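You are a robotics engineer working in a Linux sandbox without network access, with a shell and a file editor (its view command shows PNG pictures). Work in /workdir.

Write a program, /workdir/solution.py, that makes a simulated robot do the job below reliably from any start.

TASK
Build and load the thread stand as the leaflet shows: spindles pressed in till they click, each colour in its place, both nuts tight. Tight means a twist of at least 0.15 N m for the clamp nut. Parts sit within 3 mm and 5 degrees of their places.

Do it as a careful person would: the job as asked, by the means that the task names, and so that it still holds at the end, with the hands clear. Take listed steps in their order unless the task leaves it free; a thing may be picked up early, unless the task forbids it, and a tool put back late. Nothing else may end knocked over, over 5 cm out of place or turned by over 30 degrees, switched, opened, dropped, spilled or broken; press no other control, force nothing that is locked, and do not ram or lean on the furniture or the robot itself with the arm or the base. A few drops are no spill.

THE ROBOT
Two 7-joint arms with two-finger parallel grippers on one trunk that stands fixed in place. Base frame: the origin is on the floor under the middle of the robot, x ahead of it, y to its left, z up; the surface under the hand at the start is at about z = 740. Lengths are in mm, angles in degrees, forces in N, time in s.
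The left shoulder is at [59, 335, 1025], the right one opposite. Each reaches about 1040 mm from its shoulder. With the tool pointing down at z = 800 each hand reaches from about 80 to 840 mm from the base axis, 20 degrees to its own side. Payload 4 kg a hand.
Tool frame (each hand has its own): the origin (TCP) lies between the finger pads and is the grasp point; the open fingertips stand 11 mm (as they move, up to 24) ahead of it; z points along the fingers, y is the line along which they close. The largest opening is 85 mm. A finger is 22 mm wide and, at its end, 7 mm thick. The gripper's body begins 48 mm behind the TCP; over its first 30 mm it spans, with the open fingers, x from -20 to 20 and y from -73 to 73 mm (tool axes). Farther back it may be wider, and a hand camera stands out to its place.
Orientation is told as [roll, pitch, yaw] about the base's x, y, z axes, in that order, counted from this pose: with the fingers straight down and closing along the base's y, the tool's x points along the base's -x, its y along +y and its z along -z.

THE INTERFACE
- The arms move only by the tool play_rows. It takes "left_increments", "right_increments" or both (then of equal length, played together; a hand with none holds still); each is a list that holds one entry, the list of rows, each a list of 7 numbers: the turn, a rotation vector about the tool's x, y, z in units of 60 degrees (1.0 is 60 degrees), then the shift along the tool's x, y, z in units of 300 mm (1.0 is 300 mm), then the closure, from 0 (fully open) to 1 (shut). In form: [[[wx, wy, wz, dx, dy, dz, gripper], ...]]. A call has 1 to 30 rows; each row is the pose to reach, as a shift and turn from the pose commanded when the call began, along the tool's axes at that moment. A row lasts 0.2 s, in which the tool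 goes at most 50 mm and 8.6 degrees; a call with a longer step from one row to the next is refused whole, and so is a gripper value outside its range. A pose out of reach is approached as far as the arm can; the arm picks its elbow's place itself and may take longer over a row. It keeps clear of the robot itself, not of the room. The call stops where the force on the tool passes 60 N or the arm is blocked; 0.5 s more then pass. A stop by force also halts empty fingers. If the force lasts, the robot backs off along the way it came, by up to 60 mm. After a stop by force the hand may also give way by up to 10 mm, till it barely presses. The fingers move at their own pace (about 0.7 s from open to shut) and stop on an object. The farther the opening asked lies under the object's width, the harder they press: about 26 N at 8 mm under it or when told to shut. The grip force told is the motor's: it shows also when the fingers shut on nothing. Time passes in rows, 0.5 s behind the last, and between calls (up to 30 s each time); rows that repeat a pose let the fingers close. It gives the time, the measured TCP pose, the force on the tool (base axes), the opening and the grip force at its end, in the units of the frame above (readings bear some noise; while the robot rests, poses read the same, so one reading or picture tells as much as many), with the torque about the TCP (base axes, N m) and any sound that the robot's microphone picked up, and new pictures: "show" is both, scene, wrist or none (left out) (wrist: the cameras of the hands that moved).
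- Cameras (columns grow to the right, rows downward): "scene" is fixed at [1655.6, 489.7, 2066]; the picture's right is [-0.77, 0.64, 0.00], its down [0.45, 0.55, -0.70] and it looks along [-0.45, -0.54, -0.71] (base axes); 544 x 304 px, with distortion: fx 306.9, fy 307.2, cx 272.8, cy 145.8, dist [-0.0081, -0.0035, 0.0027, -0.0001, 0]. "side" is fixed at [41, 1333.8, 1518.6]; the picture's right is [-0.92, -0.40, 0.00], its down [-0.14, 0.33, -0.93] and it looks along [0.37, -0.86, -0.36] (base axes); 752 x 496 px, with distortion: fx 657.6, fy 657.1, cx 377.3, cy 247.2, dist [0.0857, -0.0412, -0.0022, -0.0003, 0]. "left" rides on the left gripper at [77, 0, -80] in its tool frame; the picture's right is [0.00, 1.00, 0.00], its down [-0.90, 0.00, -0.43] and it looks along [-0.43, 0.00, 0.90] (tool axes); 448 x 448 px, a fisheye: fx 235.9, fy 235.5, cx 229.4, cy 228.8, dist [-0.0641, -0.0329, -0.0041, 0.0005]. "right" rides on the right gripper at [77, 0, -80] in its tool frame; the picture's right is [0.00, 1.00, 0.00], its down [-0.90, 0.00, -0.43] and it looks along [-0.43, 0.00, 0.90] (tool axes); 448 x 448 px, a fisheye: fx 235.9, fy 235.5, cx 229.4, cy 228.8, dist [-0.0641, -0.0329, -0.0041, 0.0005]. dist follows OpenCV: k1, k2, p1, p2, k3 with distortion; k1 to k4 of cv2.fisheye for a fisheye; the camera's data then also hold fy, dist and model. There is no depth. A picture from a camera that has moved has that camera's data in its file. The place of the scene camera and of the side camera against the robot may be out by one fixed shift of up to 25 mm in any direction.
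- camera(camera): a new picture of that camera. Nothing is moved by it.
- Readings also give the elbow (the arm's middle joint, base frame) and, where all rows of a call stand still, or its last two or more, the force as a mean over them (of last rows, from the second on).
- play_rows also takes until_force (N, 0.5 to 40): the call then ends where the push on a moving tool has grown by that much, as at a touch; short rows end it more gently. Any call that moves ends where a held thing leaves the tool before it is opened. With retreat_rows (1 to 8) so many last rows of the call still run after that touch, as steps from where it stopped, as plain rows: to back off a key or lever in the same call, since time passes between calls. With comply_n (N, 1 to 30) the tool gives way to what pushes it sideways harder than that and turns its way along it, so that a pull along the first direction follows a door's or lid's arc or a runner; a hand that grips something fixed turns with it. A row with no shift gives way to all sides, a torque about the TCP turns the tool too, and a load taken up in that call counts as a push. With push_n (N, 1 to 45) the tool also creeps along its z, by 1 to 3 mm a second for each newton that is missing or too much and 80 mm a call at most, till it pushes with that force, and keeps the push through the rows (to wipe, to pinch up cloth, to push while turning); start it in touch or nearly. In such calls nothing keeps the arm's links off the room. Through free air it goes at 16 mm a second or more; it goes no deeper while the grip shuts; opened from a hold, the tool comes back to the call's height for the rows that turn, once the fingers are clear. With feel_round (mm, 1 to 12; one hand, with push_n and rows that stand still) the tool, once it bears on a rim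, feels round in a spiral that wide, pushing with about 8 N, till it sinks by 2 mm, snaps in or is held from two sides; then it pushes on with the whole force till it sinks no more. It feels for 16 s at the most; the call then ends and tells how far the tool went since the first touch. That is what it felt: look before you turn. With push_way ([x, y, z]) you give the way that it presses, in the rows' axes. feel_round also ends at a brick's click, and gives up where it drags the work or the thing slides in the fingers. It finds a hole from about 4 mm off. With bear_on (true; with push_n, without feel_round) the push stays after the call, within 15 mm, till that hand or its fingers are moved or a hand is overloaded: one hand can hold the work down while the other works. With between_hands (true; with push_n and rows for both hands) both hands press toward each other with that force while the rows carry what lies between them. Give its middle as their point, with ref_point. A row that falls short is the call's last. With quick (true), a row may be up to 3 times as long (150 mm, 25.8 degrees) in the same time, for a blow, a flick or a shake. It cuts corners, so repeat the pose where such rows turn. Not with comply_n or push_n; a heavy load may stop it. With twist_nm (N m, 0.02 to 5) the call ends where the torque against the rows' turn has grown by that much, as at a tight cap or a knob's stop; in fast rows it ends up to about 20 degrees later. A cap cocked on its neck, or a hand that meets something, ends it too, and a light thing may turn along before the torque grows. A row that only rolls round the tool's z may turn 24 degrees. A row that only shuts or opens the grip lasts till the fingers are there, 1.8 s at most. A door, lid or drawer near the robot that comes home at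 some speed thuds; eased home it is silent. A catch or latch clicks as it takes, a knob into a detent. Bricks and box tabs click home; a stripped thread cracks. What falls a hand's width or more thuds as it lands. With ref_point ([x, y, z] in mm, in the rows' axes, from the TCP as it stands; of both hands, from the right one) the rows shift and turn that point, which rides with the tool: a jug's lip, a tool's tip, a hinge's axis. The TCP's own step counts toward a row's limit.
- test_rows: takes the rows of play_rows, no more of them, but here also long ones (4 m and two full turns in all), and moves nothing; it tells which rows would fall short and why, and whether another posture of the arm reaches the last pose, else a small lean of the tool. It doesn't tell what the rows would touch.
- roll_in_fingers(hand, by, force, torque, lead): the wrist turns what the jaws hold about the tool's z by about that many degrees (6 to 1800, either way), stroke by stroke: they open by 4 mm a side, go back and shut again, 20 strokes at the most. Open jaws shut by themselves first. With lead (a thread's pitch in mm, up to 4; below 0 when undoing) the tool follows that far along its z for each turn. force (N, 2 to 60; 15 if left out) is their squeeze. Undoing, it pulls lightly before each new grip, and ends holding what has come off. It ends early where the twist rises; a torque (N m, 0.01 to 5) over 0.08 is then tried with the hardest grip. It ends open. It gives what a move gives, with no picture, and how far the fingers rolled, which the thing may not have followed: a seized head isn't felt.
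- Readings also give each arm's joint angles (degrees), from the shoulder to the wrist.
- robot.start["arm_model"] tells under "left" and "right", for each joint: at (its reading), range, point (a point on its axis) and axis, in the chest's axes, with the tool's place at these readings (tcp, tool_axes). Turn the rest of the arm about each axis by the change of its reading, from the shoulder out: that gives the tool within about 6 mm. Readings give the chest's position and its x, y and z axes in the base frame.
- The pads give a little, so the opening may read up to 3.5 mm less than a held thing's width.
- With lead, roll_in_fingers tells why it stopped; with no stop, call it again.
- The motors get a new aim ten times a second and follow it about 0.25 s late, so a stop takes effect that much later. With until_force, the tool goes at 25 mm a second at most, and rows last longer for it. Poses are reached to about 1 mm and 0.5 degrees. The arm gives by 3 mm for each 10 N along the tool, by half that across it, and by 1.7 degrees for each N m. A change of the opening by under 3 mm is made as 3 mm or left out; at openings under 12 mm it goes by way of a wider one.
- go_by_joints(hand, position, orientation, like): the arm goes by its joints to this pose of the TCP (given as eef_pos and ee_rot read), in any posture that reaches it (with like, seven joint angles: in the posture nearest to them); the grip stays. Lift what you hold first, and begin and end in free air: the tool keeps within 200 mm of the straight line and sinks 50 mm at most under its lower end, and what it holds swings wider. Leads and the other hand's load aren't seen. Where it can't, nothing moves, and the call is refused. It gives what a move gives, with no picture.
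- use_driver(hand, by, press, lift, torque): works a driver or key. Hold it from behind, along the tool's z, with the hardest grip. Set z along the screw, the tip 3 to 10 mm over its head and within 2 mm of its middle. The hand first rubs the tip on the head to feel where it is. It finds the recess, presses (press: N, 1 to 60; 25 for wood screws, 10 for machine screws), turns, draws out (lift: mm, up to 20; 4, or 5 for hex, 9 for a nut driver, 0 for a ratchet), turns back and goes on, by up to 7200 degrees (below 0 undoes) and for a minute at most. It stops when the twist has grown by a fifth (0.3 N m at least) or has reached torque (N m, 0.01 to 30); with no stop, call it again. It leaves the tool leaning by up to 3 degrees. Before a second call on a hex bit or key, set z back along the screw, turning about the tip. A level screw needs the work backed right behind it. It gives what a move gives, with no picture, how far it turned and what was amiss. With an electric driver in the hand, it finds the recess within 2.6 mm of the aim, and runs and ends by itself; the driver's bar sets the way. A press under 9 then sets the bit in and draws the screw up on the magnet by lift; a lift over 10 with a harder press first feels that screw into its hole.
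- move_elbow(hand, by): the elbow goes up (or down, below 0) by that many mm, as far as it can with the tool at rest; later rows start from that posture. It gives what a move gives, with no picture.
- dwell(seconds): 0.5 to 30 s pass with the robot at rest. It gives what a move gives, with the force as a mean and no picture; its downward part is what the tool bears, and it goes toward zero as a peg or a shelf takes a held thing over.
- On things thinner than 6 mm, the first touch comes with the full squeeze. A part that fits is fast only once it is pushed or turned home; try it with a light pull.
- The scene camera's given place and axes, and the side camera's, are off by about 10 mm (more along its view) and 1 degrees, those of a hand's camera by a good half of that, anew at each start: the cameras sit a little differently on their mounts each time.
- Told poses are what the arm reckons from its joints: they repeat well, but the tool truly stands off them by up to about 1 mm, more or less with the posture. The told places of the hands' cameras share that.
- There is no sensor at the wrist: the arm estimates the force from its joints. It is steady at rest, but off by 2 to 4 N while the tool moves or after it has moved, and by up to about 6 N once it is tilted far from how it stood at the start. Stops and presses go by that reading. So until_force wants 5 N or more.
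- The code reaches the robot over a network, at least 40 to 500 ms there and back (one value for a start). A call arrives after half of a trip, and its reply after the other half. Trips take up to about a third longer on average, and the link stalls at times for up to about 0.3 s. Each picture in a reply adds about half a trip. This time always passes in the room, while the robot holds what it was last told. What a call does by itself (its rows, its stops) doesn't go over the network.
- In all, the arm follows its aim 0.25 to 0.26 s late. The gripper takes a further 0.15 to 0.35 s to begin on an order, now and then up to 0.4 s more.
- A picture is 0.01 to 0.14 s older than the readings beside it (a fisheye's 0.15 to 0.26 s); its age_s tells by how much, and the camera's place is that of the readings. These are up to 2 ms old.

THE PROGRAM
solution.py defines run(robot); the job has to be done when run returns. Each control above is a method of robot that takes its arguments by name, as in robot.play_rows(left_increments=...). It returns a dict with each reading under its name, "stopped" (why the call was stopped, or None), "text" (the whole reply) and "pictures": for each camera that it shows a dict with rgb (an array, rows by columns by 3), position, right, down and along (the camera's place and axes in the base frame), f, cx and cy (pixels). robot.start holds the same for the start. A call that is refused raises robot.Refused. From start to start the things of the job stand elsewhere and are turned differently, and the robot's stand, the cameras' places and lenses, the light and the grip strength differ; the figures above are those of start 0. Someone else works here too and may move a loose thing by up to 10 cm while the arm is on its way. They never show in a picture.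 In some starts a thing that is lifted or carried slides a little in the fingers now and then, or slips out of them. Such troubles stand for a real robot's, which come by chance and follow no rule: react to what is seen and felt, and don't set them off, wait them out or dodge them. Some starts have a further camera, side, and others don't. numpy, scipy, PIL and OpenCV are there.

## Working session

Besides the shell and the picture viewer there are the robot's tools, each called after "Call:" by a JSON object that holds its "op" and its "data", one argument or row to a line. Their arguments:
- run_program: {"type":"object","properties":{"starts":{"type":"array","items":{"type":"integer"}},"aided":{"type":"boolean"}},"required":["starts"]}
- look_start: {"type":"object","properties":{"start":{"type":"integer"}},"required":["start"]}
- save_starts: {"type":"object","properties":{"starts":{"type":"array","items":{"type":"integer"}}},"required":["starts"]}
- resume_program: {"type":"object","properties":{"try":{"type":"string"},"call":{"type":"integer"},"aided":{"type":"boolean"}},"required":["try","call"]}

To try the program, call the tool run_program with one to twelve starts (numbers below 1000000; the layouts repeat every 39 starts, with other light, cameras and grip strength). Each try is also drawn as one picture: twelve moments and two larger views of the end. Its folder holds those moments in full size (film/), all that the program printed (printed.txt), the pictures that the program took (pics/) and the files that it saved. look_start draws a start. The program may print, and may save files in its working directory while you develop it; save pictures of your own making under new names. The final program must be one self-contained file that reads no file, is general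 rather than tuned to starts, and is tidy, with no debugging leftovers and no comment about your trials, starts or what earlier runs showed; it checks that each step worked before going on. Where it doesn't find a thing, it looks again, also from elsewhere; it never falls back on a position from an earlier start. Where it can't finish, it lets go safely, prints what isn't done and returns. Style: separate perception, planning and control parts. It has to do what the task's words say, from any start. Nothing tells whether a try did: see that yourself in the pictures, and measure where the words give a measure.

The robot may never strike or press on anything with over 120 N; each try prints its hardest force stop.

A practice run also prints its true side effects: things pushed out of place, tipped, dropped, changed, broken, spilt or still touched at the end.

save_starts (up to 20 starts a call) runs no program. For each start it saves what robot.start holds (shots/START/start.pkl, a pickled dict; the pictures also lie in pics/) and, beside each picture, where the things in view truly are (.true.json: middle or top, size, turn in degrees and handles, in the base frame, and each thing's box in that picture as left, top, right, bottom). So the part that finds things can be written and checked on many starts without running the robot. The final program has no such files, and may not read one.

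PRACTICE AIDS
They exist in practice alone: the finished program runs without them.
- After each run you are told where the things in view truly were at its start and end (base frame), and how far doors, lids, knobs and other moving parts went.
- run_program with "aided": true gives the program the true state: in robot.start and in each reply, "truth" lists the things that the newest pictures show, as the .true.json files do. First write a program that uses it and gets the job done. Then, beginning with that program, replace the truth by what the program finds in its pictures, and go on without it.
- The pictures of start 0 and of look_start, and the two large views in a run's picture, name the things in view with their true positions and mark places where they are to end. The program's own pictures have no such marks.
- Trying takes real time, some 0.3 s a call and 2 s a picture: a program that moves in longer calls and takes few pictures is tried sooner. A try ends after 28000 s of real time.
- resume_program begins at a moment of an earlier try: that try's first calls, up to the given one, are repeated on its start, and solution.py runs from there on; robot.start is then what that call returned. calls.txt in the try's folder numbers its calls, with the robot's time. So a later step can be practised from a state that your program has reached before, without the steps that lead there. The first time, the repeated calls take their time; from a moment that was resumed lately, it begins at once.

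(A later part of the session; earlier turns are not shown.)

```bash
cd /workdir && cat src/f_arm.py src/d_motion.py
```

```text
# ======================================================================================
# Control
# ======================================================================================

class Setback(Exception):
    """A step did not go as planned; the job looks again and goes on from what it finds."""


class Arm:
    """One arm of the robot: its readings, its commanded pose and its elementary moves."""
    ROWS, TOUCH, SEEK_FORCE, SEEK_WIDTH = 30, 10.0, 12.0, 7.0

    def __init__(self, robot, hand):
        self.robot, self.hand = robot, hand
        self.model = ArmModel(robot.start, hand)
        self.reply = robot.start
        self.pose = self.measured
        self.opening = FULL_GAP
        self.clicked = False

    def reading(self, name):
        return np.array(self.reply[f"{self.hand}_{name}"], float)

    @property
    def measured(self):
        rotation = Rotation.from_euler("xyz", self.reading("ee_rot"), degrees=True).as_matrix()
        return pose_of(self.reading("eef_pos"), rotation @ TOOL_DOWN)

    @property
    def joints(self):
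        return self.reading("joint angles")

    @property
    def gap(self):
        return float(self.reading("finger_gap"))

    @property
    def is_loaded(self):
        return self.opening == 0 and self.gap > 1.5

    def holds(self, width):
        return self.is_loaded and abs(self.gap - width) < 3.5

    def check_load(self):
        if not self.is_loaded:
            raise Setback("it has slipped out of the fingers")

    def miss(self, pose):
        return norm((self.measured - pose)[:3, 3])

    def _row(self, pose):
        step = inverse(self.pose) @ pose
        closure = np.clip(1 - self.opening / FULL_GAP, 0, 1)
        return np.r_[turn_vector(step) / 60, step[:3, 3] / 300, closure].tolist()

    def _call(self, control, **arguments):
        try:
            self.reply = getattr(self.robot, control)(**arguments)
        except self.robot.Refused as refusal:
            raise Setback(f"the robot refused a move: {refusal}") from refusal
        self.clicked |= bool(re.search(r"heard:.*(snap|click)", self.reply["text"]))

    def play(self, steps, **options):
        """Goes through the steps. Returns whether it came to their end."""
        while steps:
            part, steps = steps[:self.ROWS], steps[self.ROWS:]
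            self._call("play_rows", **{f"{self.hand}_increments": [[self._row(pose) for pose in part]]}, **options)
            if self.reply["stopped"] or "push_n" in options or "out of reach" in self.reply["text"]:
                self.pose = self.measured
                return False
            self.pose = part[-1]
            if not options and norm(self.reading("wrist_force")) < 7:
                self.pose = blend(self.pose, self.measured, 1.0 if self.miss(self.pose) > 2 else 0.3)
        return True

    def follow(self, steps):
        if not self.play(steps):
            why = self.reply["stopped"]
            if why:
                self.play([self.pose] * 3)      # fingers that have lost their load shut meanwhile
            else:
                self._call("move_elbow", hand=self.hand, by=400)
            raise Setback(f"the {self.hand} hand did not get there: {why or 'out of reach'}")

    def move(self, *poses, pace=25.0):
        """Goes straight from pose to pose, at most pace mm in a row."""
        self.follow(in_steps([self.pose, *poses], pace))

    def set_gap(self, opening):
        if opening != self.opening:
            self.opening = opening
            self.play([self.pose])

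    def feel_toward(self, pose, force=TOUCH, pace=4.0):
        """Goes slowly toward a pose till it meets that force, and rests there without pressing."""
        if self.play(in_steps([self.pose, pose], pace), until_force=force) and self.miss(pose) > 1.5:
            self.play([shifted(pose, (self.measured - pose)[:3, 3])])

    def feel_round(self):
        """Feels in a spiral for the hole or the pin under what the fingers hold, and rests there without pressing."""
        down = -UP @ self.pose[:3, :3]
        self.play([self.pose] * 6, push_n=self.SEEK_FORCE, push_way=down.tolist(), feel_round=self.SEEK_WIDTH)
        if not self.reply["stopped"]:
            self.feel_toward(shifted(self.pose, -10 * UP), force=5.0, pace=1.5)

    def roll(self, by, **options):
        """Turns what the fingers hold, stroke by stroke. Returns how far they rolled."""
        self._call("roll_in_fingers", hand=self.hand, by=by, **options)
        self.pose, self.opening = self.measured, self.gap
        return sum(map(float, re.findall(r"fingers rolled: *-?(\d+)", self.reply["text"])))

    def travel(self, goal, shape, terrain, then=()):
        """Goes over the terrain to the goal and comes to rest there, if need be by way of an easy pose."""
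        if not self._go(goal, shape, terrain, then):
            easy = in_free_air(self.model, self.model.upright(480, 200, 950), shape, terrain)
            if not (self._go(easy, shape, terrain) and self._go(goal, shape, terrain, then)):
                raise Setback(f"the {self.hand} arm finds no way there")

    def _go(self, goal, shape, terrain, then=()):
        """Returns whether there was a way to the goal."""
        steps = (route(self.model, self.joints, self.pose, goal, shape, terrain, then)
                 or self._change_posture(goal, shape, terrain, then))
        if steps:
            self.follow(steps + [goal] * 2)
        return bool(steps)

    def _change_posture(self, goal, shape, terrain, then):
        """Swings the elbow, in free air, to where the way to the goal is open. Returns that way, or None."""
        free = in_free_air(self.model, self.pose, shape, terrain)
        for swivel in self.model.SWIVELS:
            joints, cost = self.model.solve(free[None], swivels=[swivel])
            if np.isfinite(cost[0]) and route(self.model, joints[0], free, goal, shape, terrain, then):
                self.move(free)
                self._take_posture(self.model.settle(joints[0], free))
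                steps = route(self.model, self.joints, self.pose, goal, shape, terrain, then)
                if steps:
                    return steps
        return None

    def _take_posture(self, joints):
        """Goes to other joints that leave the tool where it is. If that is refused, the elbow goes to their height."""
        angles = Rotation.from_matrix(self.pose[:3, :3] @ TOOL_DOWN).as_euler("xyz", degrees=True)
        try:
            self._call("go_by_joints", hand=self.hand, position=self.pose[:3, 3].tolist(),
                       orientation=angles.tolist(), like=joints.tolist())
        except Setback:
            self._call("move_elbow", hand=self.hand, by=self.model.forward(joints)[1][3, 2] - self.reading("elbow")[2])
        self.pose = self.measured


# ======================================================================================
# Planning
# ======================================================================================

HEADROOM = 10.0


class Terrain:
    """The height of everything on the table as seen from above, in cells of a millimetre."""
    CORNER, CELLS = np.array([100, -800]), (1100, 1600)
    SKY, GRAIN = 2000.0, 0.05

    def __init__(self, solids, floor=TABLE):
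        heights = np.full(self.CELLS, floor, np.float32)
        for solid in (solid for solid in solids if solid.corners()[:, 2].max() > floor):
            cells = self._cells(solid.corners())
            (x0, y0), (x1, y1) = cells.min(0), cells.max(0) + 1
            starts = grid(np.arange(x0, x1) + self.CORNER[0], np.arange(y0, y1) + self.CORNER[1], [self.SKY])
            window = heights[x0:x1, y0:y1]
            np.maximum(window, self.SKY - solid.entry(starts, -UP).reshape(window.shape), out=window)
        self._widened = {0: np.uint16(heights / self.GRAIN + 0.5)}

    def _cells(self, points):
        return np.clip((points[..., :2] - self.CORNER + 0.5).astype(int), 0, np.subtract(self.CELLS, 1))

    def height(self, points, reach=0):
        """The greatest height within reach of each point."""
        reach = int(round(reach))
        if reach not in self._widened:
            shape = cv2.MORPH_ELLIPSE if reach < 7 else cv2.MORPH_RECT
            self._widened[reach] = cv2.dilate(self._widened[0], cv2.getStructuringElement(shape, (2 * reach + 1,) * 2))
        cells = self._cells(points)
        return self.GRAIN * self._widened[reach][cells[..., 0], cells[..., 1]]

    def room(self, poses, shape, aside=1.0):
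        """How far a shape could still sink from each pose, with its side margins scaled by aside."""
        room = np.full(len(poses), np.inf)
        for points, beside, under in shape:
            for part in np.array_split(np.arange(len(poses)), 1 + len(poses) * len(points) // 200000):
                placed = points @ poses[part, :3, :3].transpose(0, 2, 1) + poses[part, None, :3, 3]
                gaps = placed[..., 2] - self.height(placed, aside * beside)
                room[part] = np.minimum(room[part], gaps.min(1) - under)
        return room


class ArmModel:
    """The kinematics of one arm, from the robot's own description of it."""
    SWIVELS, WIDEST_SWIVEL = (0, 15, 30, 45, -15, -30), 55.0
    LOWEST_ELBOW, NEAREST, FARTHEST_ACROSS = 1020.0, 150.0, 270.0

    def __init__(self, start, hand):
        told = start["arm_model"][hand]
        chest = pose_of(start["chest position"], np.transpose(start["chest axes"]))
        self.side = 1 if hand == "left" else -1
        self.at, self.limits = np.array(told["at"]), np.array(told["range"])
        self.points = apply(chest, told["point"])
        self.axes = unit(np.array(told["axis"]) @ chest[:3, :3].T)
        self.tool = chest @ pose_of(told["tcp"], np.transpose(told["tool_axes"]))
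        self.shoulder, elbow, wrist = self.points[[1, 3, 5]]
        self.upper, self.fore = norm(elbow - self.shoulder), norm(wrist - elbow)
        self.hand = norm(self.tool[:3, 3] - wrist)
        chain = self._chain(elbow, wrist, self.tool)
        self.signs = np.r_[1, np.sign(dot(chain[1:8], self.axes)), 1][:, None]
        self.offsets = self.at - self._twists(chain * self.signs)

    def _chain(self, elbow, wrist, tool):
        """The seven joint axes up to their signs, between a fixed and a tool-borne direction."""
        upper, fore, ahead = unit(elbow - self.shoulder), unit(wrist - elbow), tool[..., :3, 2]
        links = [X, self.axes[0], unit(cross(self.axes[0], upper)), upper,
                 unit(cross(upper, fore)), fore, unit(cross(fore, ahead)), ahead,
                 tool[..., :3, 0]]
        return np.stack(np.broadcast_arrays(*links), axis=-2)

    @staticmethod
    def _twists(chain):
        return angle_about(chain[..., 1:8, :], chain[..., :7, :], chain[..., 2:, :])

    def forward(self, joints):
        """The tool's pose, and a point on each joint's axis and that axis."""
        motion, points, axes = np.eye(4), [], []
        for point, axis, change in zip(self.points, self.axes, joints - self.at):
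            points.append(apply(motion, point))
            axes.append(motion[:3, :3] @ axis)
            motion = motion @ turn_about(point, axis, change)
        return motion @ self.tool, np.array(points), np.array(axes)

    def settle(self, joints, tool, steps=3):
        """The joints nearest to the given ones that put the tool at a pose, as the robot finds them."""
        for _ in range(steps):
            now, points, axes = self.forward(joints)
            jacobian = np.vstack([cross(axes, now[:3, 3] - points).T / 1000, axes.T])
            miss = np.r_[(tool - now)[:3, 3] / 1000, np.radians(turn_vector(tool @ inverse(now)))]
            joints = joints + np.degrees(np.linalg.pinv(jacobian) @ miss)
        return joints

    def spare(self, joints):
        """How many degrees the tightest joint has left, before a limit or a stretched posture."""
        left = np.minimum(joints - self.limits[:, 0], self.limits[:, 1] - joints).min(-1)
        return np.minimum.reduce([left, joints[..., 3] - 12, np.abs(joints[..., 5]) - 12])

    def sag(self, joints):
        """How far the elbow has swung beyond where it is wanted, aside or down; less than 0 where it has not."""
        elbow, wrist = self.forward(joints)[1][[3, 5]] - self.shoulder
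        swivel = self.side * angle_about(unit(wrist), elbow, UP)
        return max(abs(swivel - 7) - self.WIDEST_SWIVEL, self.LOWEST_ELBOW - self.shoulder[2] - elbow[2])

    def can_follow(self, joints, poses):
        """Whether the arm gets through the poses within its limits and with its elbow high."""
        most_sag = max(self.sag(joints), 0) + 1
        for pose in poses:
            before, joints = joints, self.settle(joints, pose, steps=2)
            if (self.spare(joints) < min(3, self.spare(before) - 1) or np.abs(joints - before).max() > 40
                    or self.sag(joints) > most_sag):
                return False
        return True

    def upright(self, x, outward, z):
        """A pose on the arm's own side with the tool straight down and all joints far from their limits."""
        return pose_of((x, self.side * outward, z), turn(UP, 90 * self.side)[:3, :3] @ TOOL_DOWN)

    def excess(self, tools):
        """How much farther out the wrist would be than it can with the elbow still bent."""
        return norm(tools[:, :3, 3] - self.hand * tools[:, :3, 2] - self.shoulder) - 0.98 * (self.upper + self.fore)

    def within_reach(self, tools):
        """The poses, each leaned about its TCP by as much as it takes to keep the elbow bent."""
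        tools = np.array(tools)
        for _ in range(3):
            axes = unit(cross(tools[:, :3, 2], tools[:, :3, 3] - self.shoulder))
            lean = axes * np.maximum(self.excess(tools), 0)[:, None] / self.hand
            tools[:, :3, :3] = Rotation.from_rotvec(lean).as_matrix() @ tools[:, :3, :3]
        return tools

    def postures(self, tools, swivel):
        """Joints and elbow heights for tool poses, with the elbow swung outward by swivel."""
        wrist = tools[..., :3, 3] - self.hand * tools[..., :3, 2]
        span, line = norm(wrist - self.shoulder)[..., None], unit(wrist - self.shoulder)
        along = (self.upper ** 2 - self.fore ** 2 + span ** 2) / (2 * span)
        outward = unit(cross(UP, line))
        angle = np.radians(swivel)
        bend = np.cos(angle) * cross(line, outward) + np.sin(angle) * self.side * outward
        elbow = self.shoulder + along * line + np.sqrt(np.maximum(self.upper ** 2 - along ** 2, 1)) * bend
        joints = self._twists(self._chain(elbow, wrist, tools) * self.signs) + self.offsets
        return (joints + 180) % 360 - 180, elbow[..., 2]

    def solve(self, tools, then=(), swivels=SWIVELS):
        """For each pose the best joints and their cost, which is infinite out of reach.

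        The arm must be able to go on from there to the matching poses in then.
        """
        tools = np.array([tools, *then])
        best, cost = np.zeros((tools.shape[1], 7)), np.full(tools.shape[1], np.inf)
        ends = np.vstack([tools[..., :3, 3], tools[..., :3, 3] - self.hand * tools[..., :3, 2]])
        crowded = ((ends[..., 0] < self.NEAREST) | (self.side * ends[..., 1] < -self.FARTHEST_ACROSS)).any(0)
        for swivel in swivels:
            joints, heights = self.postures(tools, swivel)
            spare, height = self.spare(joints).min(0), heights[0]
            value = abs(swivel - 7) / 40 + np.maximum(24 - spare, 0) / 8 + np.maximum(1140 - height, 0) / 60
            flips = np.abs(joints - joints[0]).max((0, 2)) > 60
            value[crowded | flips | (spare < 5) | (height < self.LOWEST_ELBOW + 40)] = np.inf
            better = value < cost
            best[better], cost[better] = joints[0, better], value[better]
        return best, cost


def in_steps(poses, shift=40.0, angle=7.5, roll=20.0):
    """The poses that follow the first, thinned out or filled in to steps of at most these sizes."""
    def size(start, end):
        rotation = turn_vector(inverse(start) @ end)
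        is_roll = norm(rotation[:2]) < 0.02 and norm((end - start)[:3, 3]) < 3
        return max(norm((end - start)[:3, 3]) / shift, norm(rotation) / (roll if is_roll else angle))

    steps = []
    for start, end in zip(poses, poses[1:]):
        count = max(1, int(np.ceil(size(start, end) - 1e-6)))
        steps += [blend(start, end, (i + 1) / count) for i in range(count)]
    return steps


def in_free_air(model, pose, shape, terrain, room=60.0):
    """The pose raised till the shape has so much room under it."""
    lack = max(0.0, room - terrain.room(pose[None], shape, aside=2.0)[0])
    return model.within_reach([shifted(pose, lack * UP)])[0]


def way_over(model, poses, shape, terrain):
    """The poses raised so that the shape clears the terrain, with a lift before and a descent after."""
    poses = np.array(poses)
    heights = poses[:, 2, 3]
    needed = heights - terrain.room(poses, shape, aside=2.0) + HEADROOM
    needed = np.maximum(ndimage.maximum_filter1d(needed, 3), heights)
    level = np.minimum(np.maximum.accumulate(needed), np.maximum.accumulate(needed[::-1])[::-1])
    lift, descent = (shifted(np.tile(poses[end], (4, 1, 1)), np.outer(np.arange(4) / 4 * (level - heights)[end], UP))
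                     for end in (0, -1))
    way = model.within_reach([*lift[1:], *shifted(poses, np.outer(level - heights, UP)), *descent[:0:-1]])
    return [poses[0], *way, poses[-1]]


def route(model, joints, start, goal, shape, terrain, then=()):
    """Steps that take the tool over the terrain to the goal, or None if this posture leads nowhere.

    The arm must be able to go on from there through the poses in then.
    """
    joints = model.settle(joints, start)
    ends, costs = zip(*(model.solve(goal[None], swivels=[swivel]) for swivel in model.SWIVELS))
    ends, costs = np.vstack(ends), np.concatenate(costs)
    costs += np.abs(ends - joints).max(1) / 60
    for end in ends[np.argsort(costs)[:min(3, np.isfinite(costs).sum())]]:
        end = model.settle(end, goal)
        count = max(np.abs(end - joints).max() / 2, norm((goal - start)[:3, 3]) / 8, 2)
        shares = spread(0, 1, 1 / count)
        curved = np.array([model.forward(joints + share * (end - joints))[0] for share in shares])
        curved[0], curved[-1] = start, goal
        straight = curved.copy()
        straight[:, :3, 3] = start[:3, 3] + np.outer(shares, (goal - start)[:3, 3])
        for poses in (straight, curved):
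            steps = in_steps(thinned(way_over(model, poses, shape, terrain)))
            if model.can_follow(joints, steps + in_steps([goal, *then])):
                return steps
    return None


def thinned(poses):
    """As few of the poses as still keep to their path."""
    kept, passed = [poses[0]], []
    for pose, following in zip(poses[1:], poses[2:]):
        passed.append(pose)
        line = (following - kept[-1])[:3, 3]
        aside = norm(cross(np.array(passed)[:, :3, 3] - kept[-1][:3, 3], unit(line))).max()
        if norm(line) > 40 or aside > 1.5 or norm(turn_vector(inverse(kept[-1]) @ following)) > 7.5:
            kept.append(pose)
            passed = []
    return kept + [poses[-1]]


def viewpoint(model, joints, target, distance, terrain, sight=-UP, yaws=range(0, 360, 15)):
    """A tool pose that puts the camera at a distance from the target, looking along sight if it can."""
    outward = unit((target - model.shoulder) * (1, 1, 0))
    tools, costs = [], []
    for lean, extra, yaw in grid((0, 0.2, 0.4, 0.7), (0, 50, 100), yaws):
        ahead = unit(unit(sight) + lean * outward)
        tilt = turn(unit(cross(-UP, ahead)), angle_between(-UP, ahead))
        rotation = (tilt @ turn(UP, yaw))[:3, :3] @ TOOL_DOWN
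        tools.append(pose_of(target - (distance + extra) * ahead - rotation @ LENS_IN_TOOL, rotation))
        costs.append(4 * lean + extra / 40)
    tools = np.array(tools)
    ends, effort = model.solve(tools)
    costs = costs + effort + np.abs(ends - joints).max(1) / 60
    for index in np.argsort(costs)[:np.isfinite(costs).sum()]:
        if terrain.room(tools[[index]], hand_shape(FULL_GAP), aside=2.0)[0] > HEADROOM:
            return tools[index]
    return None
```

```bash
cd /workdir && cat src/c_sight.py
```

```text
# ======================================================================================
# Perception
# ======================================================================================

FAINT, DOUBTFUL, LIKELY, SURE = 0.33, 0.45, 0.62, 0.8
SHAPE_ERROR, VIEW_ERROR = 0.9, 0.6


class View:
    """A picture from a hand's fisheye camera, with the camera's place and what the hand hides."""
    FIELD, SHRINK, ONE = 208, 4, np.float32(8192)

    def __init__(self, picture, hand, tool, gap, mount, bench):
        axes = np.transpose([picture[name] for name in ("right", "down", "along")])
        self.told = pose_of(picture["position"], Rotation.from_matrix(axes).as_matrix())
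        self.focus = np.array([picture["f"], picture["fy"]])
        self.centre = np.array([picture["cx"], picture["cy"]])
        self.distortion = np.r_[picture["dist"][::-1], 1.0]
        self.rgb = np.ascontiguousarray(picture["rgb"])
        self.fingers = [solid.moved(tool) for solid in finger_ends(gap) + finger_links(gap) + [PALM]]
        self.hand, self.tool, self.bench = hand, tool, bench
        self.remount(mount)

    def remount(self, mount):
        """Corrects the camera's told place by how it truly sits on the hand."""
        self.pose = nudged(self.told, mount)
        self.eye = self.pose[:3, 3]

    def project(self, points):
        local = (points - self.eye) @ self.pose[:3, :3]
        radius = np.sqrt(local[..., 0] ** 2 + local[..., 1] ** 2) + 1e-9
        angle = np.minimum(np.arctan2(radius, local[..., 2]), 1.25)
        scale = angle * np.polyval(self.distortion, angle ** 2) / radius
        return local[..., :2] * scale[..., None] * self.focus + self.centre

    @staticmethod
    def sample(image, pixels):
        flat = pixels.reshape(-1, pixels.shape[-2], 2).astype(np.float32)
        return cv2.remap(image, flat, None, cv2.INTER_LINEAR).reshape(pixels.shape[:-1] + image.shape[2:])

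    def colours(self, pixels):
        return self.sample(self.image, pixels) / self.ONE

    def is_usable(self, pixels):
        return self.sample(self.usable, pixels) > 230

    def shows(self, point):
        return norm(point - self.eye) < 480 and self.is_usable(self.project(point[None]))[0]

    @cached_property
    def usable(self):
        """255 where a pixel is within the lens's circle and not on the hand."""
        rows, columns = self.rgb.shape[:2]
        pixels = (grid(np.arange(rows // self.SHRINK), np.arange(columns // self.SHRINK))[:, ::-1] + 0.5) * self.SHRINK
        offsets, angles = (pixels - self.centre) / self.focus, np.linspace(0, 1.25, 60)
        angle = np.interp(norm(offsets), angles * np.polyval(self.distortion, angles ** 2), angles)
        rays = np.c_[unit(offsets) * np.sin(angle)[:, None], np.cos(angle)] @ self.pose[:3, :3].T
        free = (norm(pixels - self.centre) < self.FIELD) & ~hidden(self.fingers, self.eye, self.eye + 300 * rays, 2.5)
        return cv2.resize(np.uint8(255 * free).reshape(rows // self.SHRINK, -1), (columns, rows))

    @cached_property
    def image(self):
        """The picture with the grey of the mat as ONE."""
        image = cv2.GaussianBlur(self.rgb.astype(np.float32), (0, 0), 0.7)
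        pixels = self.project(self.bench)
        colours = self.sample(image, pixels)[self.is_usable(pixels)]
        greys = colours[(np.ptp(colours, axis=1) < 0.22 * colours.max(1)) & (colours.max(1) > 70)]
        return np.uint16(self.ONE * image / (np.median(greys, axis=0) if len(greys) > 15 else 135))

    @cached_property
    def likeness(self):
        """For each pixel, how well it agrees with each of the looks, and then whether it is usable, up to 255."""
        image = self.image / self.ONE
        value, shares = image.max(2), (image + 0.02) / (image + 0.02).sum(2, keepdims=True)
        tinted = norm(shares - np.float32(1 / 3))
        looks = [ramp(norm(shares - np.float32(tint)), 0.11, 0.055) * ramp(value, 0.3, 0.5) for tint in TINTS.values()]
        dark = ramp(np.log(value + 0.02), -0.1, -1.1) * ramp(tinted, 0.14, 0.08)
        pale = ramp(value, 0.8, 1.5) * ramp(tinted, 0.08, 0.05)
        return np.uint8(np.dstack([*looks, dark, pale, np.ones_like(value)]) * self.usable[..., None])

    @cached_property
    def edges(self):
        """For each pixel the strength of its edge, times the cosine and the sine of twice its direction."""
        strength, way = edges_in(self.image.transpose(1, 0, 2) / self.ONE, 0.012, 0.05)
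        doubled = ndimage.gaussian_filter(strength * way ** 2, 1.2).T * (self.usable > 230)
        return np.int16(self.ONE * np.dstack([doubled.real, doubled.imag]))

    def agreement(self, points, along):
        """How well each point lies on an edge that runs along a direction, from -1 to 1."""
        pixels = self.project(points)
        x, y = np.moveaxis(unit(self.project(points + along) - pixels), -1, 0)
        edges = self.sample(self.edges, pixels) / self.ONE
        return edges[..., 0] * (y ** 2 - x ** 2) - edges[..., 1] * 2 * x * y


def edges_in(image, faint, clear):
    """The strength of the edge at each pixel, and the way in which it gets brighter as a complex number."""
    image = cv2.GaussianBlur(np.log(image + 0.1), (0, 0), 0.6)
    slopes = np.gradient(image, axis=0) + 1j * np.gradient(image, axis=1)
    steepest = np.take_along_axis(slopes, np.abs(slopes).argmax(2)[..., None], 2)[..., 0]
    return ramp(np.abs(steepest), faint, clear), steepest / (np.abs(steepest) + 1e-9)


def outline(kind, eye, spacing):
    """Points on a kind's contour and on its openings as seen from an eye in its own frame.

    Returns the points, the way outward at each, and which of them lie on an opening.
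    """
    lens = inverse(axis_pose(eye, kind.middle - eye))

    def flat(points):
        local = apply(lens, points)
        return local[:, :2] / local[:, 2:]

    def facing(flats):
        return [solid for solid in flats if dot(unit(eye - solid.pose[:3, 3]), solid.pose[:3, 2]) > 0.35]

    loops = [solid.vertices() for solid in kind.solids + facing(kind.faces) + facing(kind.openings)]
    loops = [loop[cv2.convexHull(flat(loop).astype(np.float32), returnPoints=False)[:, 0]] for loop in loops]
    parts, walls = [], []
    for index, loop in enumerate(loops):
        sides = np.roll(loop, -1, axis=0) - loop
        ends = np.cumsum(norm(sides))
        walls.append(unit(cross(sides, loop - eye)))
        marks = spread(0, ends[-1], min(spacing, ends[-1] / (12 if index < len(kind.solids) else 20)))[1:] - 0.5
        side = np.searchsorted(ends, marks)
        points = loop[side] + sides[side] - unit(sides[side]) * (ends[side] - marks)[:, None]
        parts.append((points, walls[-1][side], np.full(len(side), index)))
    points, outward, indices = (np.concatenate(values) for values in zip(*parts))
    beside = points + 0.8 * outward - eye
    shown = np.all([(beside @ wall.T).max(1) > 0 for wall in walls[:len(kind.solids)]], axis=0)
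    shown |= indices >= len(kind.solids)
    return points[shown], outward[shown], indices[shown] >= len(kind.solids + facing(kind.faces))


@lru_cache(maxsize=None)
def round_outline(kind, slant):
    """The outline of a round kind, seen at a slant to its axis from the side of its x."""
    return outline(kind, kind.middle + 300 * direction(0, slant), 5.0)


def outline_in(view, thing):
    """The outline of a thing as a view has it, in the robot's frame."""
    spacing = max(norm(view.eye - thing.middle) / 110, thing.kind.size / 45)
    points, outward, is_opening = outline(thing.kind, apply(inverse(thing.pose), view.eye), spacing)
    return apply(thing.pose, points), outward @ thing.pose[:3, :3].T, is_opening


def edge_misses(view, thing, reach, blockers):
    """How far the picture's edges lie from a thing's outline, looking within reach.

    This is counted in pixels or, from close by, in steps of the size to which the shapes are known.
    Returns the outline's points, how each moves in the picture, the misses and the edges' strengths.
    """
    points, outward, is_opening = outline_in(view, thing)
    pixels = view.project(points)
    normals = unit(view.project(points + outward) - pixels)
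    grain = np.maximum(SHAPE_ERROR * view.focus[0] / norm(points - view.eye), 1)[:, None]
    slopes = np.stack([dot(view.project(points + axis) - pixels, normals) for axis in np.eye(3)], axis=1) / grain
    offsets = np.arange(-reach - 1.0, reach + 1.1, 0.5)
    colours = view.colours(pixels[:, None] + offsets[:, None] * (grain * normals)[:, None])
    changes = colours[:, 2:] - colours[:, :-2]
    dark_inside = is_opening | (thing.kind.look == "dark")
    rise = np.where(dark_inside[:, None], changes.mean(2), norm(changes) / np.sqrt(3))
    peaks = (rise[:, 1:-1] >= rise[:, :-2]) & (rise[:, 1:-1] > rise[:, 2:])
    nearness = np.exp(-0.7 * (offsets[2:-2] / reach) ** 2)
    best = np.argmax(peaks * np.tanh(rise[:, 1:-1] / (0.05 * reach)) * nearness, axis=1)
    before, top, after = (rise[np.arange(len(best)), best + k] for k in range(3))
    misses = offsets[2:-2][best] + 0.25 * (before - after) / np.minimum(before - 2 * top + after, -1e-6)
    strengths = ramp(top, 0.012, 0.05) * peaks[np.arange(len(best)), best]
    seen = view.is_usable(pixels + 2 * normals) & ~hidden(blockers, view.eye, points + outward, grow=-1.0)
    return points[seen], slopes[seen], np.where(strengths > 0, misses, reach)[seen], strengths[seen]


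def fitted(thing, views, slack, blockers=(), frame=None, reaches=(6, 4, 3, 2, 2)):
    """The thing moved so that its outline lies on the edges in the views.

    slack tells how far it may be expected to shift and to turn, along the axes of the frame. The outline
    may also swell a little, and each view but the first may have the thing a little elsewhere.
    """
    frame = pose_of(thing.middle) if frame is None else frame
    stiffness = np.diag(1 / np.r_[slack, 0.5, 0.01, 0.01, 0.01, [VIEW_ERROR] * 3 * (len(views) - 1)] ** 2)
    change, start, kind = np.zeros(len(stiffness)), inverse(frame) @ thing.pose, thing.kind
    in_front = [near_line(blockers, view.eye, thing.middle, kind.size / 2) for view in views]
    for reach in reaches:
        found = [edge_misses(view, Thing(kind, shifted(nudged(frame, change) @ start, offset)), reach, solids)
                 for view, offset, solids in zip(views, change[7:].reshape(-1, 3), in_front)]
        points, slopes, misses, strengths = (np.concatenate(values) for values in zip(*found))
        slopes, arms = slopes @ frame[:3, :3], apply(inverse(frame), points) - change[:3]
        by_view = block_diag(*(values[1] for values in found))
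        rows = np.c_[slopes, np.radians(cross(arms, slopes)), np.ones(len(points)), by_view]
        misses, step = misses - change[6], np.zeros(len(change))
        for _ in range(4):
            weights = strengths / (1 + ((misses - rows @ step) / (0.3 * reach)) ** 2) ** 2
            weighted = rows.T * weights / 2
            step = np.linalg.solve(weighted @ rows + stiffness, weighted @ misses - stiffness @ change)
        change += step
    borne = strengths * ramp(np.abs(misses - rows @ step), 1.3, 0.5)
    return Thing(kind, nudged(frame, change) @ start, borne.sum() / max(len(borne), 25 * len(views[:3])), views)


def level_shifts(reach):
    return grid(spread(-reach, reach, 2.5), spread(-reach, reach, 2.5), (0,))


def best_shift(thing, views, shifts):
    """The thing at whichever of the shifts lays its outline best on the edges in the views."""
    scores = np.zeros(len(shifts))
    for view in views:
        points, outward, _ = outline_in(view, thing)
        scores += view.agreement(points + shifts[:, None], cross(outward, unit(points - view.eye))).mean(1) / len(views)
    return Thing(thing.kind, shifted(thing.pose, shifts[scores.argmax()]), scores.max(), views)


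def resting(kind, tilt, azimuth, level=0.0):
    """The pose in which a kind rests on a level with its middle over the origin."""
    pose = turn(UP, azimuth) @ turn(Y, tilt)
    lowest = apply(pose, kind.vertices)[:, 2].min() if tilt else 0.0
    return shifted(pose, (level - lowest) * UP - apply(pose, kind.middle) * (1, 1, 0))


def edge_field(view, lens, size, scale):
    """The view's edges on a square that faces it, as complex numbers along the way it gets brighter."""
    side = (np.arange(size) - size // 2) * scale
    pixels = view.project(apply(lens, grid(side, side, (0,))).reshape(size, size, 3))
    strength, way = edges_in(view.colours(pixels), 0.015, 0.07)
    return strength * view.is_usable(pixels), way


def guesses(kind, views, places, levels, count=4):
    """The few stances, at any of the places and levels, whose outlines lie best on the views' edges."""
    size, scale = 128, 1.4
    spin = np.clip(700 / kind.size, 10, 22)
    stances = [resting(kind, tilt, azimuth) for tilt in kind.tilts + kind.propped
               for azimuth in (spread(0, 180 if tilt == 90 else 360, spin)[1:] if tilt % 180 else [0])]
    shifts = np.vstack([places + level * UP for level in np.unique(2 * np.round(levels / 2))])
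    centre, scores = shifts.mean(0), np.zeros((len(stances), len(shifts)))
    for view in views:
        lens = axis_pose(centre + 15 * UP, view.eye - centre)
        strength, way = edge_field(view, lens, size, scale)
        signed, unsigned = (np.complex64(ndimage.gaussian_filter(strength * way ** k, 0.8)).ravel() for k in (1, 2))
        offsets = np.round((shifts - centre) @ lens[:3, :2] / scale).astype(int) @ (size, 1)
        for stance, score in zip(stances, scores):
            sight = lens[:3, 2] @ stance[:3, :3]
            pose = shifted(stance, centre) @ turn(UP, angle_about(UP, X, sight))
            points, outward, is_opening = round_outline(kind, 3 * round(angle_between(sight, UP) / 3))
            cells = np.round(apply(inverse(lens) @ pose, points)[:, :2] / scale).astype(int) + size // 2
            cells = cells @ (size, 1) + offsets[:, None]
            normals = (outward @ pose[:3, :3].T @ lens[:3, :2] @ (1, -1j)).astype(np.complex64)
            share = 0.6 * (is_opening | (kind.look == "dark")).astype(np.float32)
            agreement = (dot(share * normals, signed.take(cells, mode="clip"))
                         + dot((1 - share) * normals ** 2, unsigned.take(cells, mode="clip")))
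            score += agreement.real / len(points) / len(views)
    chosen = []
    for index in np.argsort(-scores.max(1)):
        thing = Thing(kind, shifted(stances[index], shifts[scores[index].argmax()]), scores[index].max())
        if len(chosen) < count and all(angle_between(thing.pose[:3, 2], other.pose[:3, 2]) > 15 for other in chosen):
            chosen.append(thing)
    return [thing for thing in chosen if thing.support > max(0.22, 0.7 * chosen[0].support)]


def settled(thing, views, others):
    """A loose thing fitted to the views. One that is near a stance of rest is set on what lies under it."""
    kind, level = thing.kind, (8, 8, 0.1, 0.05, 0.05, 8)
    if kind.is_long and thing.tilt < 0.01:
        return fitted(thing, views, level, others)
< truncated lines 269-272 >
..., 0], 180) @ thing.pose
    tilt = min(kind.tilts, key=lambda tilt: abs(tilt - thing.tilt))
    pose = turn_about(thing.middle, unit(cross(thing.pose[:3, 2], UP)), thing.tilt - tilt) @ thing.pose
    feet = apply(pose, kind.vertices if tilt or kind.is_long else np.zeros((1, 3)))
    feet = feet[feet[:, 2] < feet[:, 2].min() + 1]
    ground = height_under(near_line(others, thing.middle, thing.middle + UP, kind.size), feet + 14 * UP)
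    rise = np.clip(ground.max() - feet[:, 2].min(), -14, 14)
    if abs(thing.tilt - tilt) > 12 or ground.max() > ground.min() + 1:
        return thing
    at_rest = fitted(Thing(kind, shifted(pose, rise * UP)), views, level, others)
    return at_rest if kind.reversible and not tilt or at_rest.support > thing.support - 0.12 else thing


def sunk_in(solids, points, depth):
    """The share of the points that lie so deep within one of the solids."""
    near = near_line(solids, points.mean(0), points.mean(0) + UP, norm(np.ptp(points, axis=0)) / 2 - depth + 3)
    return np.mean(np.any([solid.entry(points, UP, grow=-depth) < 0 for solid in near], axis=0))


def thread_look(cone_like, views):
    """The look of what the views show where a cone has its thread. It goes by hue, as bright light pales colours."""
    skin, looks = cone_like.kind.skin, [look for look in THREADS if look in TINTS]
    points = apply(cone_like.pose, skin[(np.abs(skin[:, 2] - 34) < 26) & (norm(skin[:, :2]) > 15)])
    colours = [view.colours(view.project(points))[view.is_usable(view.project(points))] for view in views]
    colours = np.vstack([*colours, np.ones(3)]) + 0.02
    tinges, tints = colours / colours.sum(1, keepdims=True) - 1 / 3, np.array([TINTS[look] for look in looks]) - 1 / 3
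    along, across = tinges @ unit(tints).T, norm(cross(tinges[:, None], unit(tints)))
    scores = np.percentile((along - across) / norm(tints), 75, axis=0)
    return looks[scores.argmax()] if scores.max() > 0.31 else "pale"


def is_plausible(thing, views, others):
    """Whether the thing has the colour of its kind, and neither floats nor is sunk into something else."""
    skin = apply(thing.pose, thing.kind.skin)
    unplugged = skin[thing.kind.skin[:, 2] >= thing.kind.plugged]
    is_double = thing.kind.is_long and sunk_in(others, thing.middle[None], 1.0)
    if is_double or not sunk_in(others, skin, -6.0) or sunk_in(others, unplugged, 2.5) > 0.08:
        return False
    if thing.kind in CONES:
        return thread_look(thing, views) == thing.kind.look
    shares = np.mean([view.sample(view.likeness, view.project(skin)).mean(0) for view in views], axis=0) / 255
    return all(share < 0.15 for look, share in zip(LOOKS, shares) if look in THREADS)


def is_printed(thing):
    """Whether what looks like a thing is a flat pattern on the mat, which all its views have alike."""
    side = thing.kind.size * spread(-0.4, 0.4, 0.03)
    points = thing.middle * (1, 1, 0) + grid(side, side, (MAT_TOP,))
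    patches = [view.colours(view.project(points)).mean(1) for view in thing.views]
    return thing.support < SURE and np.corrcoef(patches).min() > 0.82


def is_plain(thing):
    """Whether a thing is surely seen and rests as its kind mostly does."""
    usual = (0,) if thing.kind.reversible else thing.kind.tilts
    return thing.support > SURE and min(abs(thing.tilt - tilt) for tilt in usual) < 1 and not thing.kind.is_long


def likeliest(things, views, others):
    """Of several guesses at a thing, the one that fits the views best, or None."""
    fits = [settled(thing, views, others) for thing in things]
    fits = [thing for thing in fits if thing.support > DOUBTFUL and is_plausible(thing, views, others)]
    return max(fits, key=lambda thing: thing.support + 0.08 * (thing.tilt < 1), default=None)


def surest(things, count=None):
    return sorted(things, key=lambda thing: -thing.support)[:count]


def nearest_views(views, point, count):
    return sorted((view for view in views if view.shows(point)), key=lambda view: norm(view.eye - point))[:count]


class Search:
    """Looks for things within an area by laying the views over each other at various heights."""

    def __init__(self, views, centre, half, step=2.5):
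        self.views, self.step = views, step
        shape = np.ceil(2 * np.asarray(half) / step).astype(int) + 1
        self.cells = grid(*map(np.arange, shape), (0,)).reshape(*shape, 3) * step + np.r_[centre[:2] - half, 0]
        self.open = np.ones(shape, bool)
        self._layers = {}

    def layer(self, look, level):
        """A likeness on a level plane, as a mean over the views that gives near ones more weight."""
        level = 2 * self.step * round(level / (2 * self.step))
        if level not in self._layers:
            points, total = self.cells + level * UP, 0
            for view in self.views:
                weights = np.minimum(300 ** 2 / dot(points - view.eye, points - view.eye), 2).astype(np.float32) ** 2
                total = total + view.sample(view.likeness, view.project(points)) * weights[..., None]
            self._layers[level] = total[..., :-1] / (total[..., -1:] + 12)
        return np.ascontiguousarray(self._layers[level][..., LOOKS.index(look)])

    def rule_out(self, solids):
        """Nothing else is looked for under or over these solids."""
        for solid in solids:
            near = norm(self.cells[..., :2] - solid.pose[:2, 3]) < norm(solid.half) + 6
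            self.open[near] &= np.isinf(solid.entry(self.cells[near] + 2000 * UP, -UP, grow=4.0))

    def footprint(self, kind, level):
        """An upright thing on a level, where its footprint stands out best, fitted to the views."""
        half, options = int(kind.size / 2 / self.step) + 6, []
        for azimuth in spread(0, 360 / kind.twins, 150 * self.step / kind.size)[1:]:
            stance, inside = turn(UP, azimuth), np.zeros((2 * half + 1,) * 2, np.uint8)
            for solid in kind.solids:
                corners = apply(stance, solid.vertices())[:, 1::-1] / self.step + half
                cv2.fillConvexPoly(inside, cv2.convexHull(np.round(16 * corners).astype(np.int32)), 1, shift=4)
            rim = inside - cv2.erode(inside, np.ones((7, 7)))
            around = cv2.dilate(inside, np.ones((7, 7))) - inside
            score = cv2.filter2D(self.layer(kind.look, level), -1, rim / rim.sum() - around / around.sum(),
                                 borderType=cv2.BORDER_CONSTANT)
            options.append((score.max(), shifted(stance, self.cells.reshape(-1, 3)[score.argmax()] + level * UP)))
        thing = Thing(kind, max(options, key=lambda option: option[0])[1])
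        return fitted(thing, self.views, (8, 8, 0.5, 0.05, 0.05, 3), reaches=(8, 6, 4, 3, 2, 2))

    def peaks(self, score, count):
        """Up to so many open cells at which a score peaks, the highest first."""
        is_peak = (score == ndimage.maximum_filter(score, 9)) & (score > 0.05) & self.open
        return self.cells[is_peak][np.argsort(-score[is_peak])[:count]]

    def blobs(self, kind, count, ground):
        """The places where a small patch with the kind's look stands out most."""
        def patches(look, height, width):
            layer = self.layer(look, MAT_TOP + height)
            if raised.any():
                layer = np.where(raised, self.layer(look, BASE_TOP + height), layer)
            disc = cv2.getStructuringElement(cv2.MORPH_ELLIPSE, (2 * int(0.9 * width / self.step) + 1,) * 2)
            return cv2.GaussianBlur(cv2.morphologyEx(layer, cv2.MORPH_TOPHAT, disc), (0, 0), width / 5 / self.step)

        raised = self.open & (ground > BASE_TOP - 3)
        width, height = np.ptp(kind.vertices, axis=0)[[0, 2]]
        score = patches(kind.look, min(width, height) / 2, width)
        for hole in kind.openings[:1]:
            score += 0.7 * patches("dark", height, 2 * hole.half[0])
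        return self.peaks(score, count)

    def round_things(self, kind, count, others, ground, hints):
        """Up to so many things of a kind that lie in any way on the ground, at blobs or hints, the surest first."""
        found, was_open = [], self.open.copy()
        for blob in [*self.blobs(kind, count + int(800 / kind.size), ground), *hints]:
            views = nearest_views(self.views, blob + MAT_TOP * UP, 4)
            near = self.open & (norm(self.cells - blob) < 0.3 * kind.size)
            if len(views) < 2 or near.sum() < 9:
                continue
            thing = likeliest(guesses(kind, views, self.cells[near], ground[near]), views, others)
            if thing and not is_printed(thing):
                found.append(thing)
                self.rule_out(thing.solids if thing.support > LIKELY else [])
            if sum(thing.support > SURE for thing in found) == count:
                break
        self.open = was_open
        return surest(found, count)

    def straight_edges(self, view, others):
        """The long straight edges in a view that the other views place off all that is known.

        Each is given by how well those views agree on it, and by its two ends in space.
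        """
        low, high = self.cells[0, 0] + MAT_TOP * UP, self.cells[-1, -1]
        x, y = (np.arange(low[axis], high[axis]) for axis in (0, 1))
        red = view.colours(view.project(grid(x, y, (MAT_TOP,)).reshape(len(x), len(y), 3)))[..., 0]
        lines = cv2.createLineSegmentDetector().detect(np.uint8(np.clip(150 + 90 * np.log(red + 0.1), 0, 255)))[0]
        heights = spread(TABLE, min(POST_TOP, view.eye[2] - 60), 3.5)
        shares = (view.eye[2] - grid(heights, heights)[..., None]) / (view.eye[2] - MAT_TOP)
        for line in [] if lines is None else lines.reshape(-1, 2, 2):
            on_mat = low + np.c_[line[:, ::-1], (0, 0)]
            if norm(line[1] - line[0]) < 30 or view not in nearest_views(self.views, on_mat.mean(0), 3):
                continue
            ends = view.eye + shares * (on_mat - view.eye)
            points, along = np.linspace(ends[:, 0], ends[:, 1], 10, axis=1), unit(ends[:, 1:] - ends[:, :1])
            scores = np.mean([other.agreement(points, along).mean(1)
                              for other in nearest_views(self.views, on_mat.mean(0), 6)], axis=0)
            if sunk_in(others, points[scores.argmax()], -4.0) < 0.5:
                yield scores.max(), *ends[scores.argmax()]

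    def lying(self, kind, others):
        """Guesses at a long thing that lies or leans along one of the straight edges."""
        edges = [edge for view in self.views for edge in self.straight_edges(view, others)]
        stance = resting(kind, kind.tilts[-1], 0)
        thickness = apply(stance, kind.vertices)[:, 2].max()
        for _, start, end in sorted(edges, key=lambda edge: -edge[0] * norm(edge[2] - edge[1]) ** 0.3)[:14]:
            leeway = max(kind.size - norm(end - start), 0) / 2 + 12
            shifts = grid(spread(-leeway, leeway, 3), spread(-12, 12, 2), (-thickness, -thickness / 2))
            views = nearest_views(self.views, (start + end) / 2, 4)
            for way in (end - start, start - end):
                frame = axis_pose((start + end) / 2, way) @ turn(Y, -90)
                yield best_shift(Thing(kind, frame @ stance), views, shifts @ frame[:3, :3].T)

    def standing(self, kind):
        """Guesses at a long thing that stands on the mat, where the views agree most on upright edges."""
        scores = sum(ndimage.maximum_filter(np.mean([view.agreement(self.cells + (MAT_TOP + height) * UP, UP)
                                                     for height in spread(10, kind.size - 30, 20)], axis=0), 7)
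                     for view in self.views)
        for spot in self.peaks(cv2.GaussianBlur(scores, (0, 0), 2), 3) + MAT_TOP * UP:
            views = nearest_views(self.views, spot, 4)
            for azimuth in range(0, 90, 18) if views else ():
                yield best_shift(Thing(kind, shifted(turn(UP, azimuth), spot)), views, level_shifts(10))

    def long_things(self, kind, stored, others):
        """A list with the likeliest long thing of a kind, if there is one: in a store, or in any other way."""
        options = [Thing(kind, pose, 1.0, nearest_views(self.views, pose[:3, 3], 4)) for pose in stored]
        options += surest(self.lying(kind, others), 8) + surest(self.standing(kind) if kind is POST else (), 4)
        fits = [likeliest([thing], thing.views, others) for thing in options if thing.views and thing.support > 0.15]
        return surest(filter(None, fits), 1)


def hold_in(view, kind, hold):
    """The tool's pose in the frame of the thing that it holds, or None if that does not show about where it was."""
    expected = Thing(kind, view.tool @ inverse(hold))
    seen = fitted(expected, [view], (2, 0.6, 2, 0.5, 2.5, 0.5), frame=view.tool @ pose_of(12 * UP))
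    return inverse(seen.pose) @ view.tool if seen.support > DOUBTFUL else None


def dark_spot(view, point, radius, reach):
    """Where the dark spot of this radius that lies nearest to a point on a level face shows, or None."""
    side = spread(-reach - 2 * radius, reach + 2 * radius, 0.3)
    points = point + grid(side, side, (0,)).reshape(len(side), len(side), 3)
    pixels = view.project(points)
    green = view.colours(pixels)[..., 1]
    ground = np.median(green)
    labels, count = ndimage.label((green < 0.55 * ground) | ~view.is_usable(pixels))
    spots = []
    for label in set(range(1, count + 1)) - set(np.r_[labels[[0, -1]].ravel(), labels[:, [0, -1]].ravel()]):
        blob = labels == label
        if 0.5 < blob.sum() * 0.3 ** 2 / (np.pi * radius ** 2) < 1.6:
            weights = ramp(green, 0.75 * ground, 0.45 * ground) * ndimage.binary_dilation(blob, iterations=6)
            spots.append(np.tensordot(weights, points, 2) / weights.sum())
    return view.project(min(spots, key=lambda spot: norm(spot - point))) if spots else None


def calibrate(views, base):
    """From one hand's views of the base's holes: the base's pose, and how the camera sits on the hand.

    Returns None if the holes do not show or do not agree.
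    """
    spots = HOLES - 1.1 * UP
    slack = np.array([8, 8, 8, 1, 1, 1, 100, 100, 0.8, 30])

    def unpack(values):
        for view in views:
            view.remount(values[:6])
        return nudged(base, np.r_[values[6:9], 0, 0, values[9]]), values[:6]

    def misses(values):
        pose, _ = unpack(values)
        offsets = [view.project(apply(pose, spot)) - pixel for view, spot, pixel in seen]
        return np.concatenate([*offsets, 0.4 * values / slack])

    values = np.zeros(len(slack))
    for reach in (22, 8, 4):
        pose, _ = unpack(values)
        seen = [(view, spot, dark_spot(view, apply(pose, spot), 4.0, reach)) for view in views for spot in spots]
        seen = [sighting for sighting in seen if sighting[2] is not None]
        values = least_squares(misses, values, loss="soft_l1", f_scale=0.5, x_scale=slack).x
    return unpack(values) if len(seen) >= 18 and np.median(np.abs(misses(values))) < 0.5 else None
```

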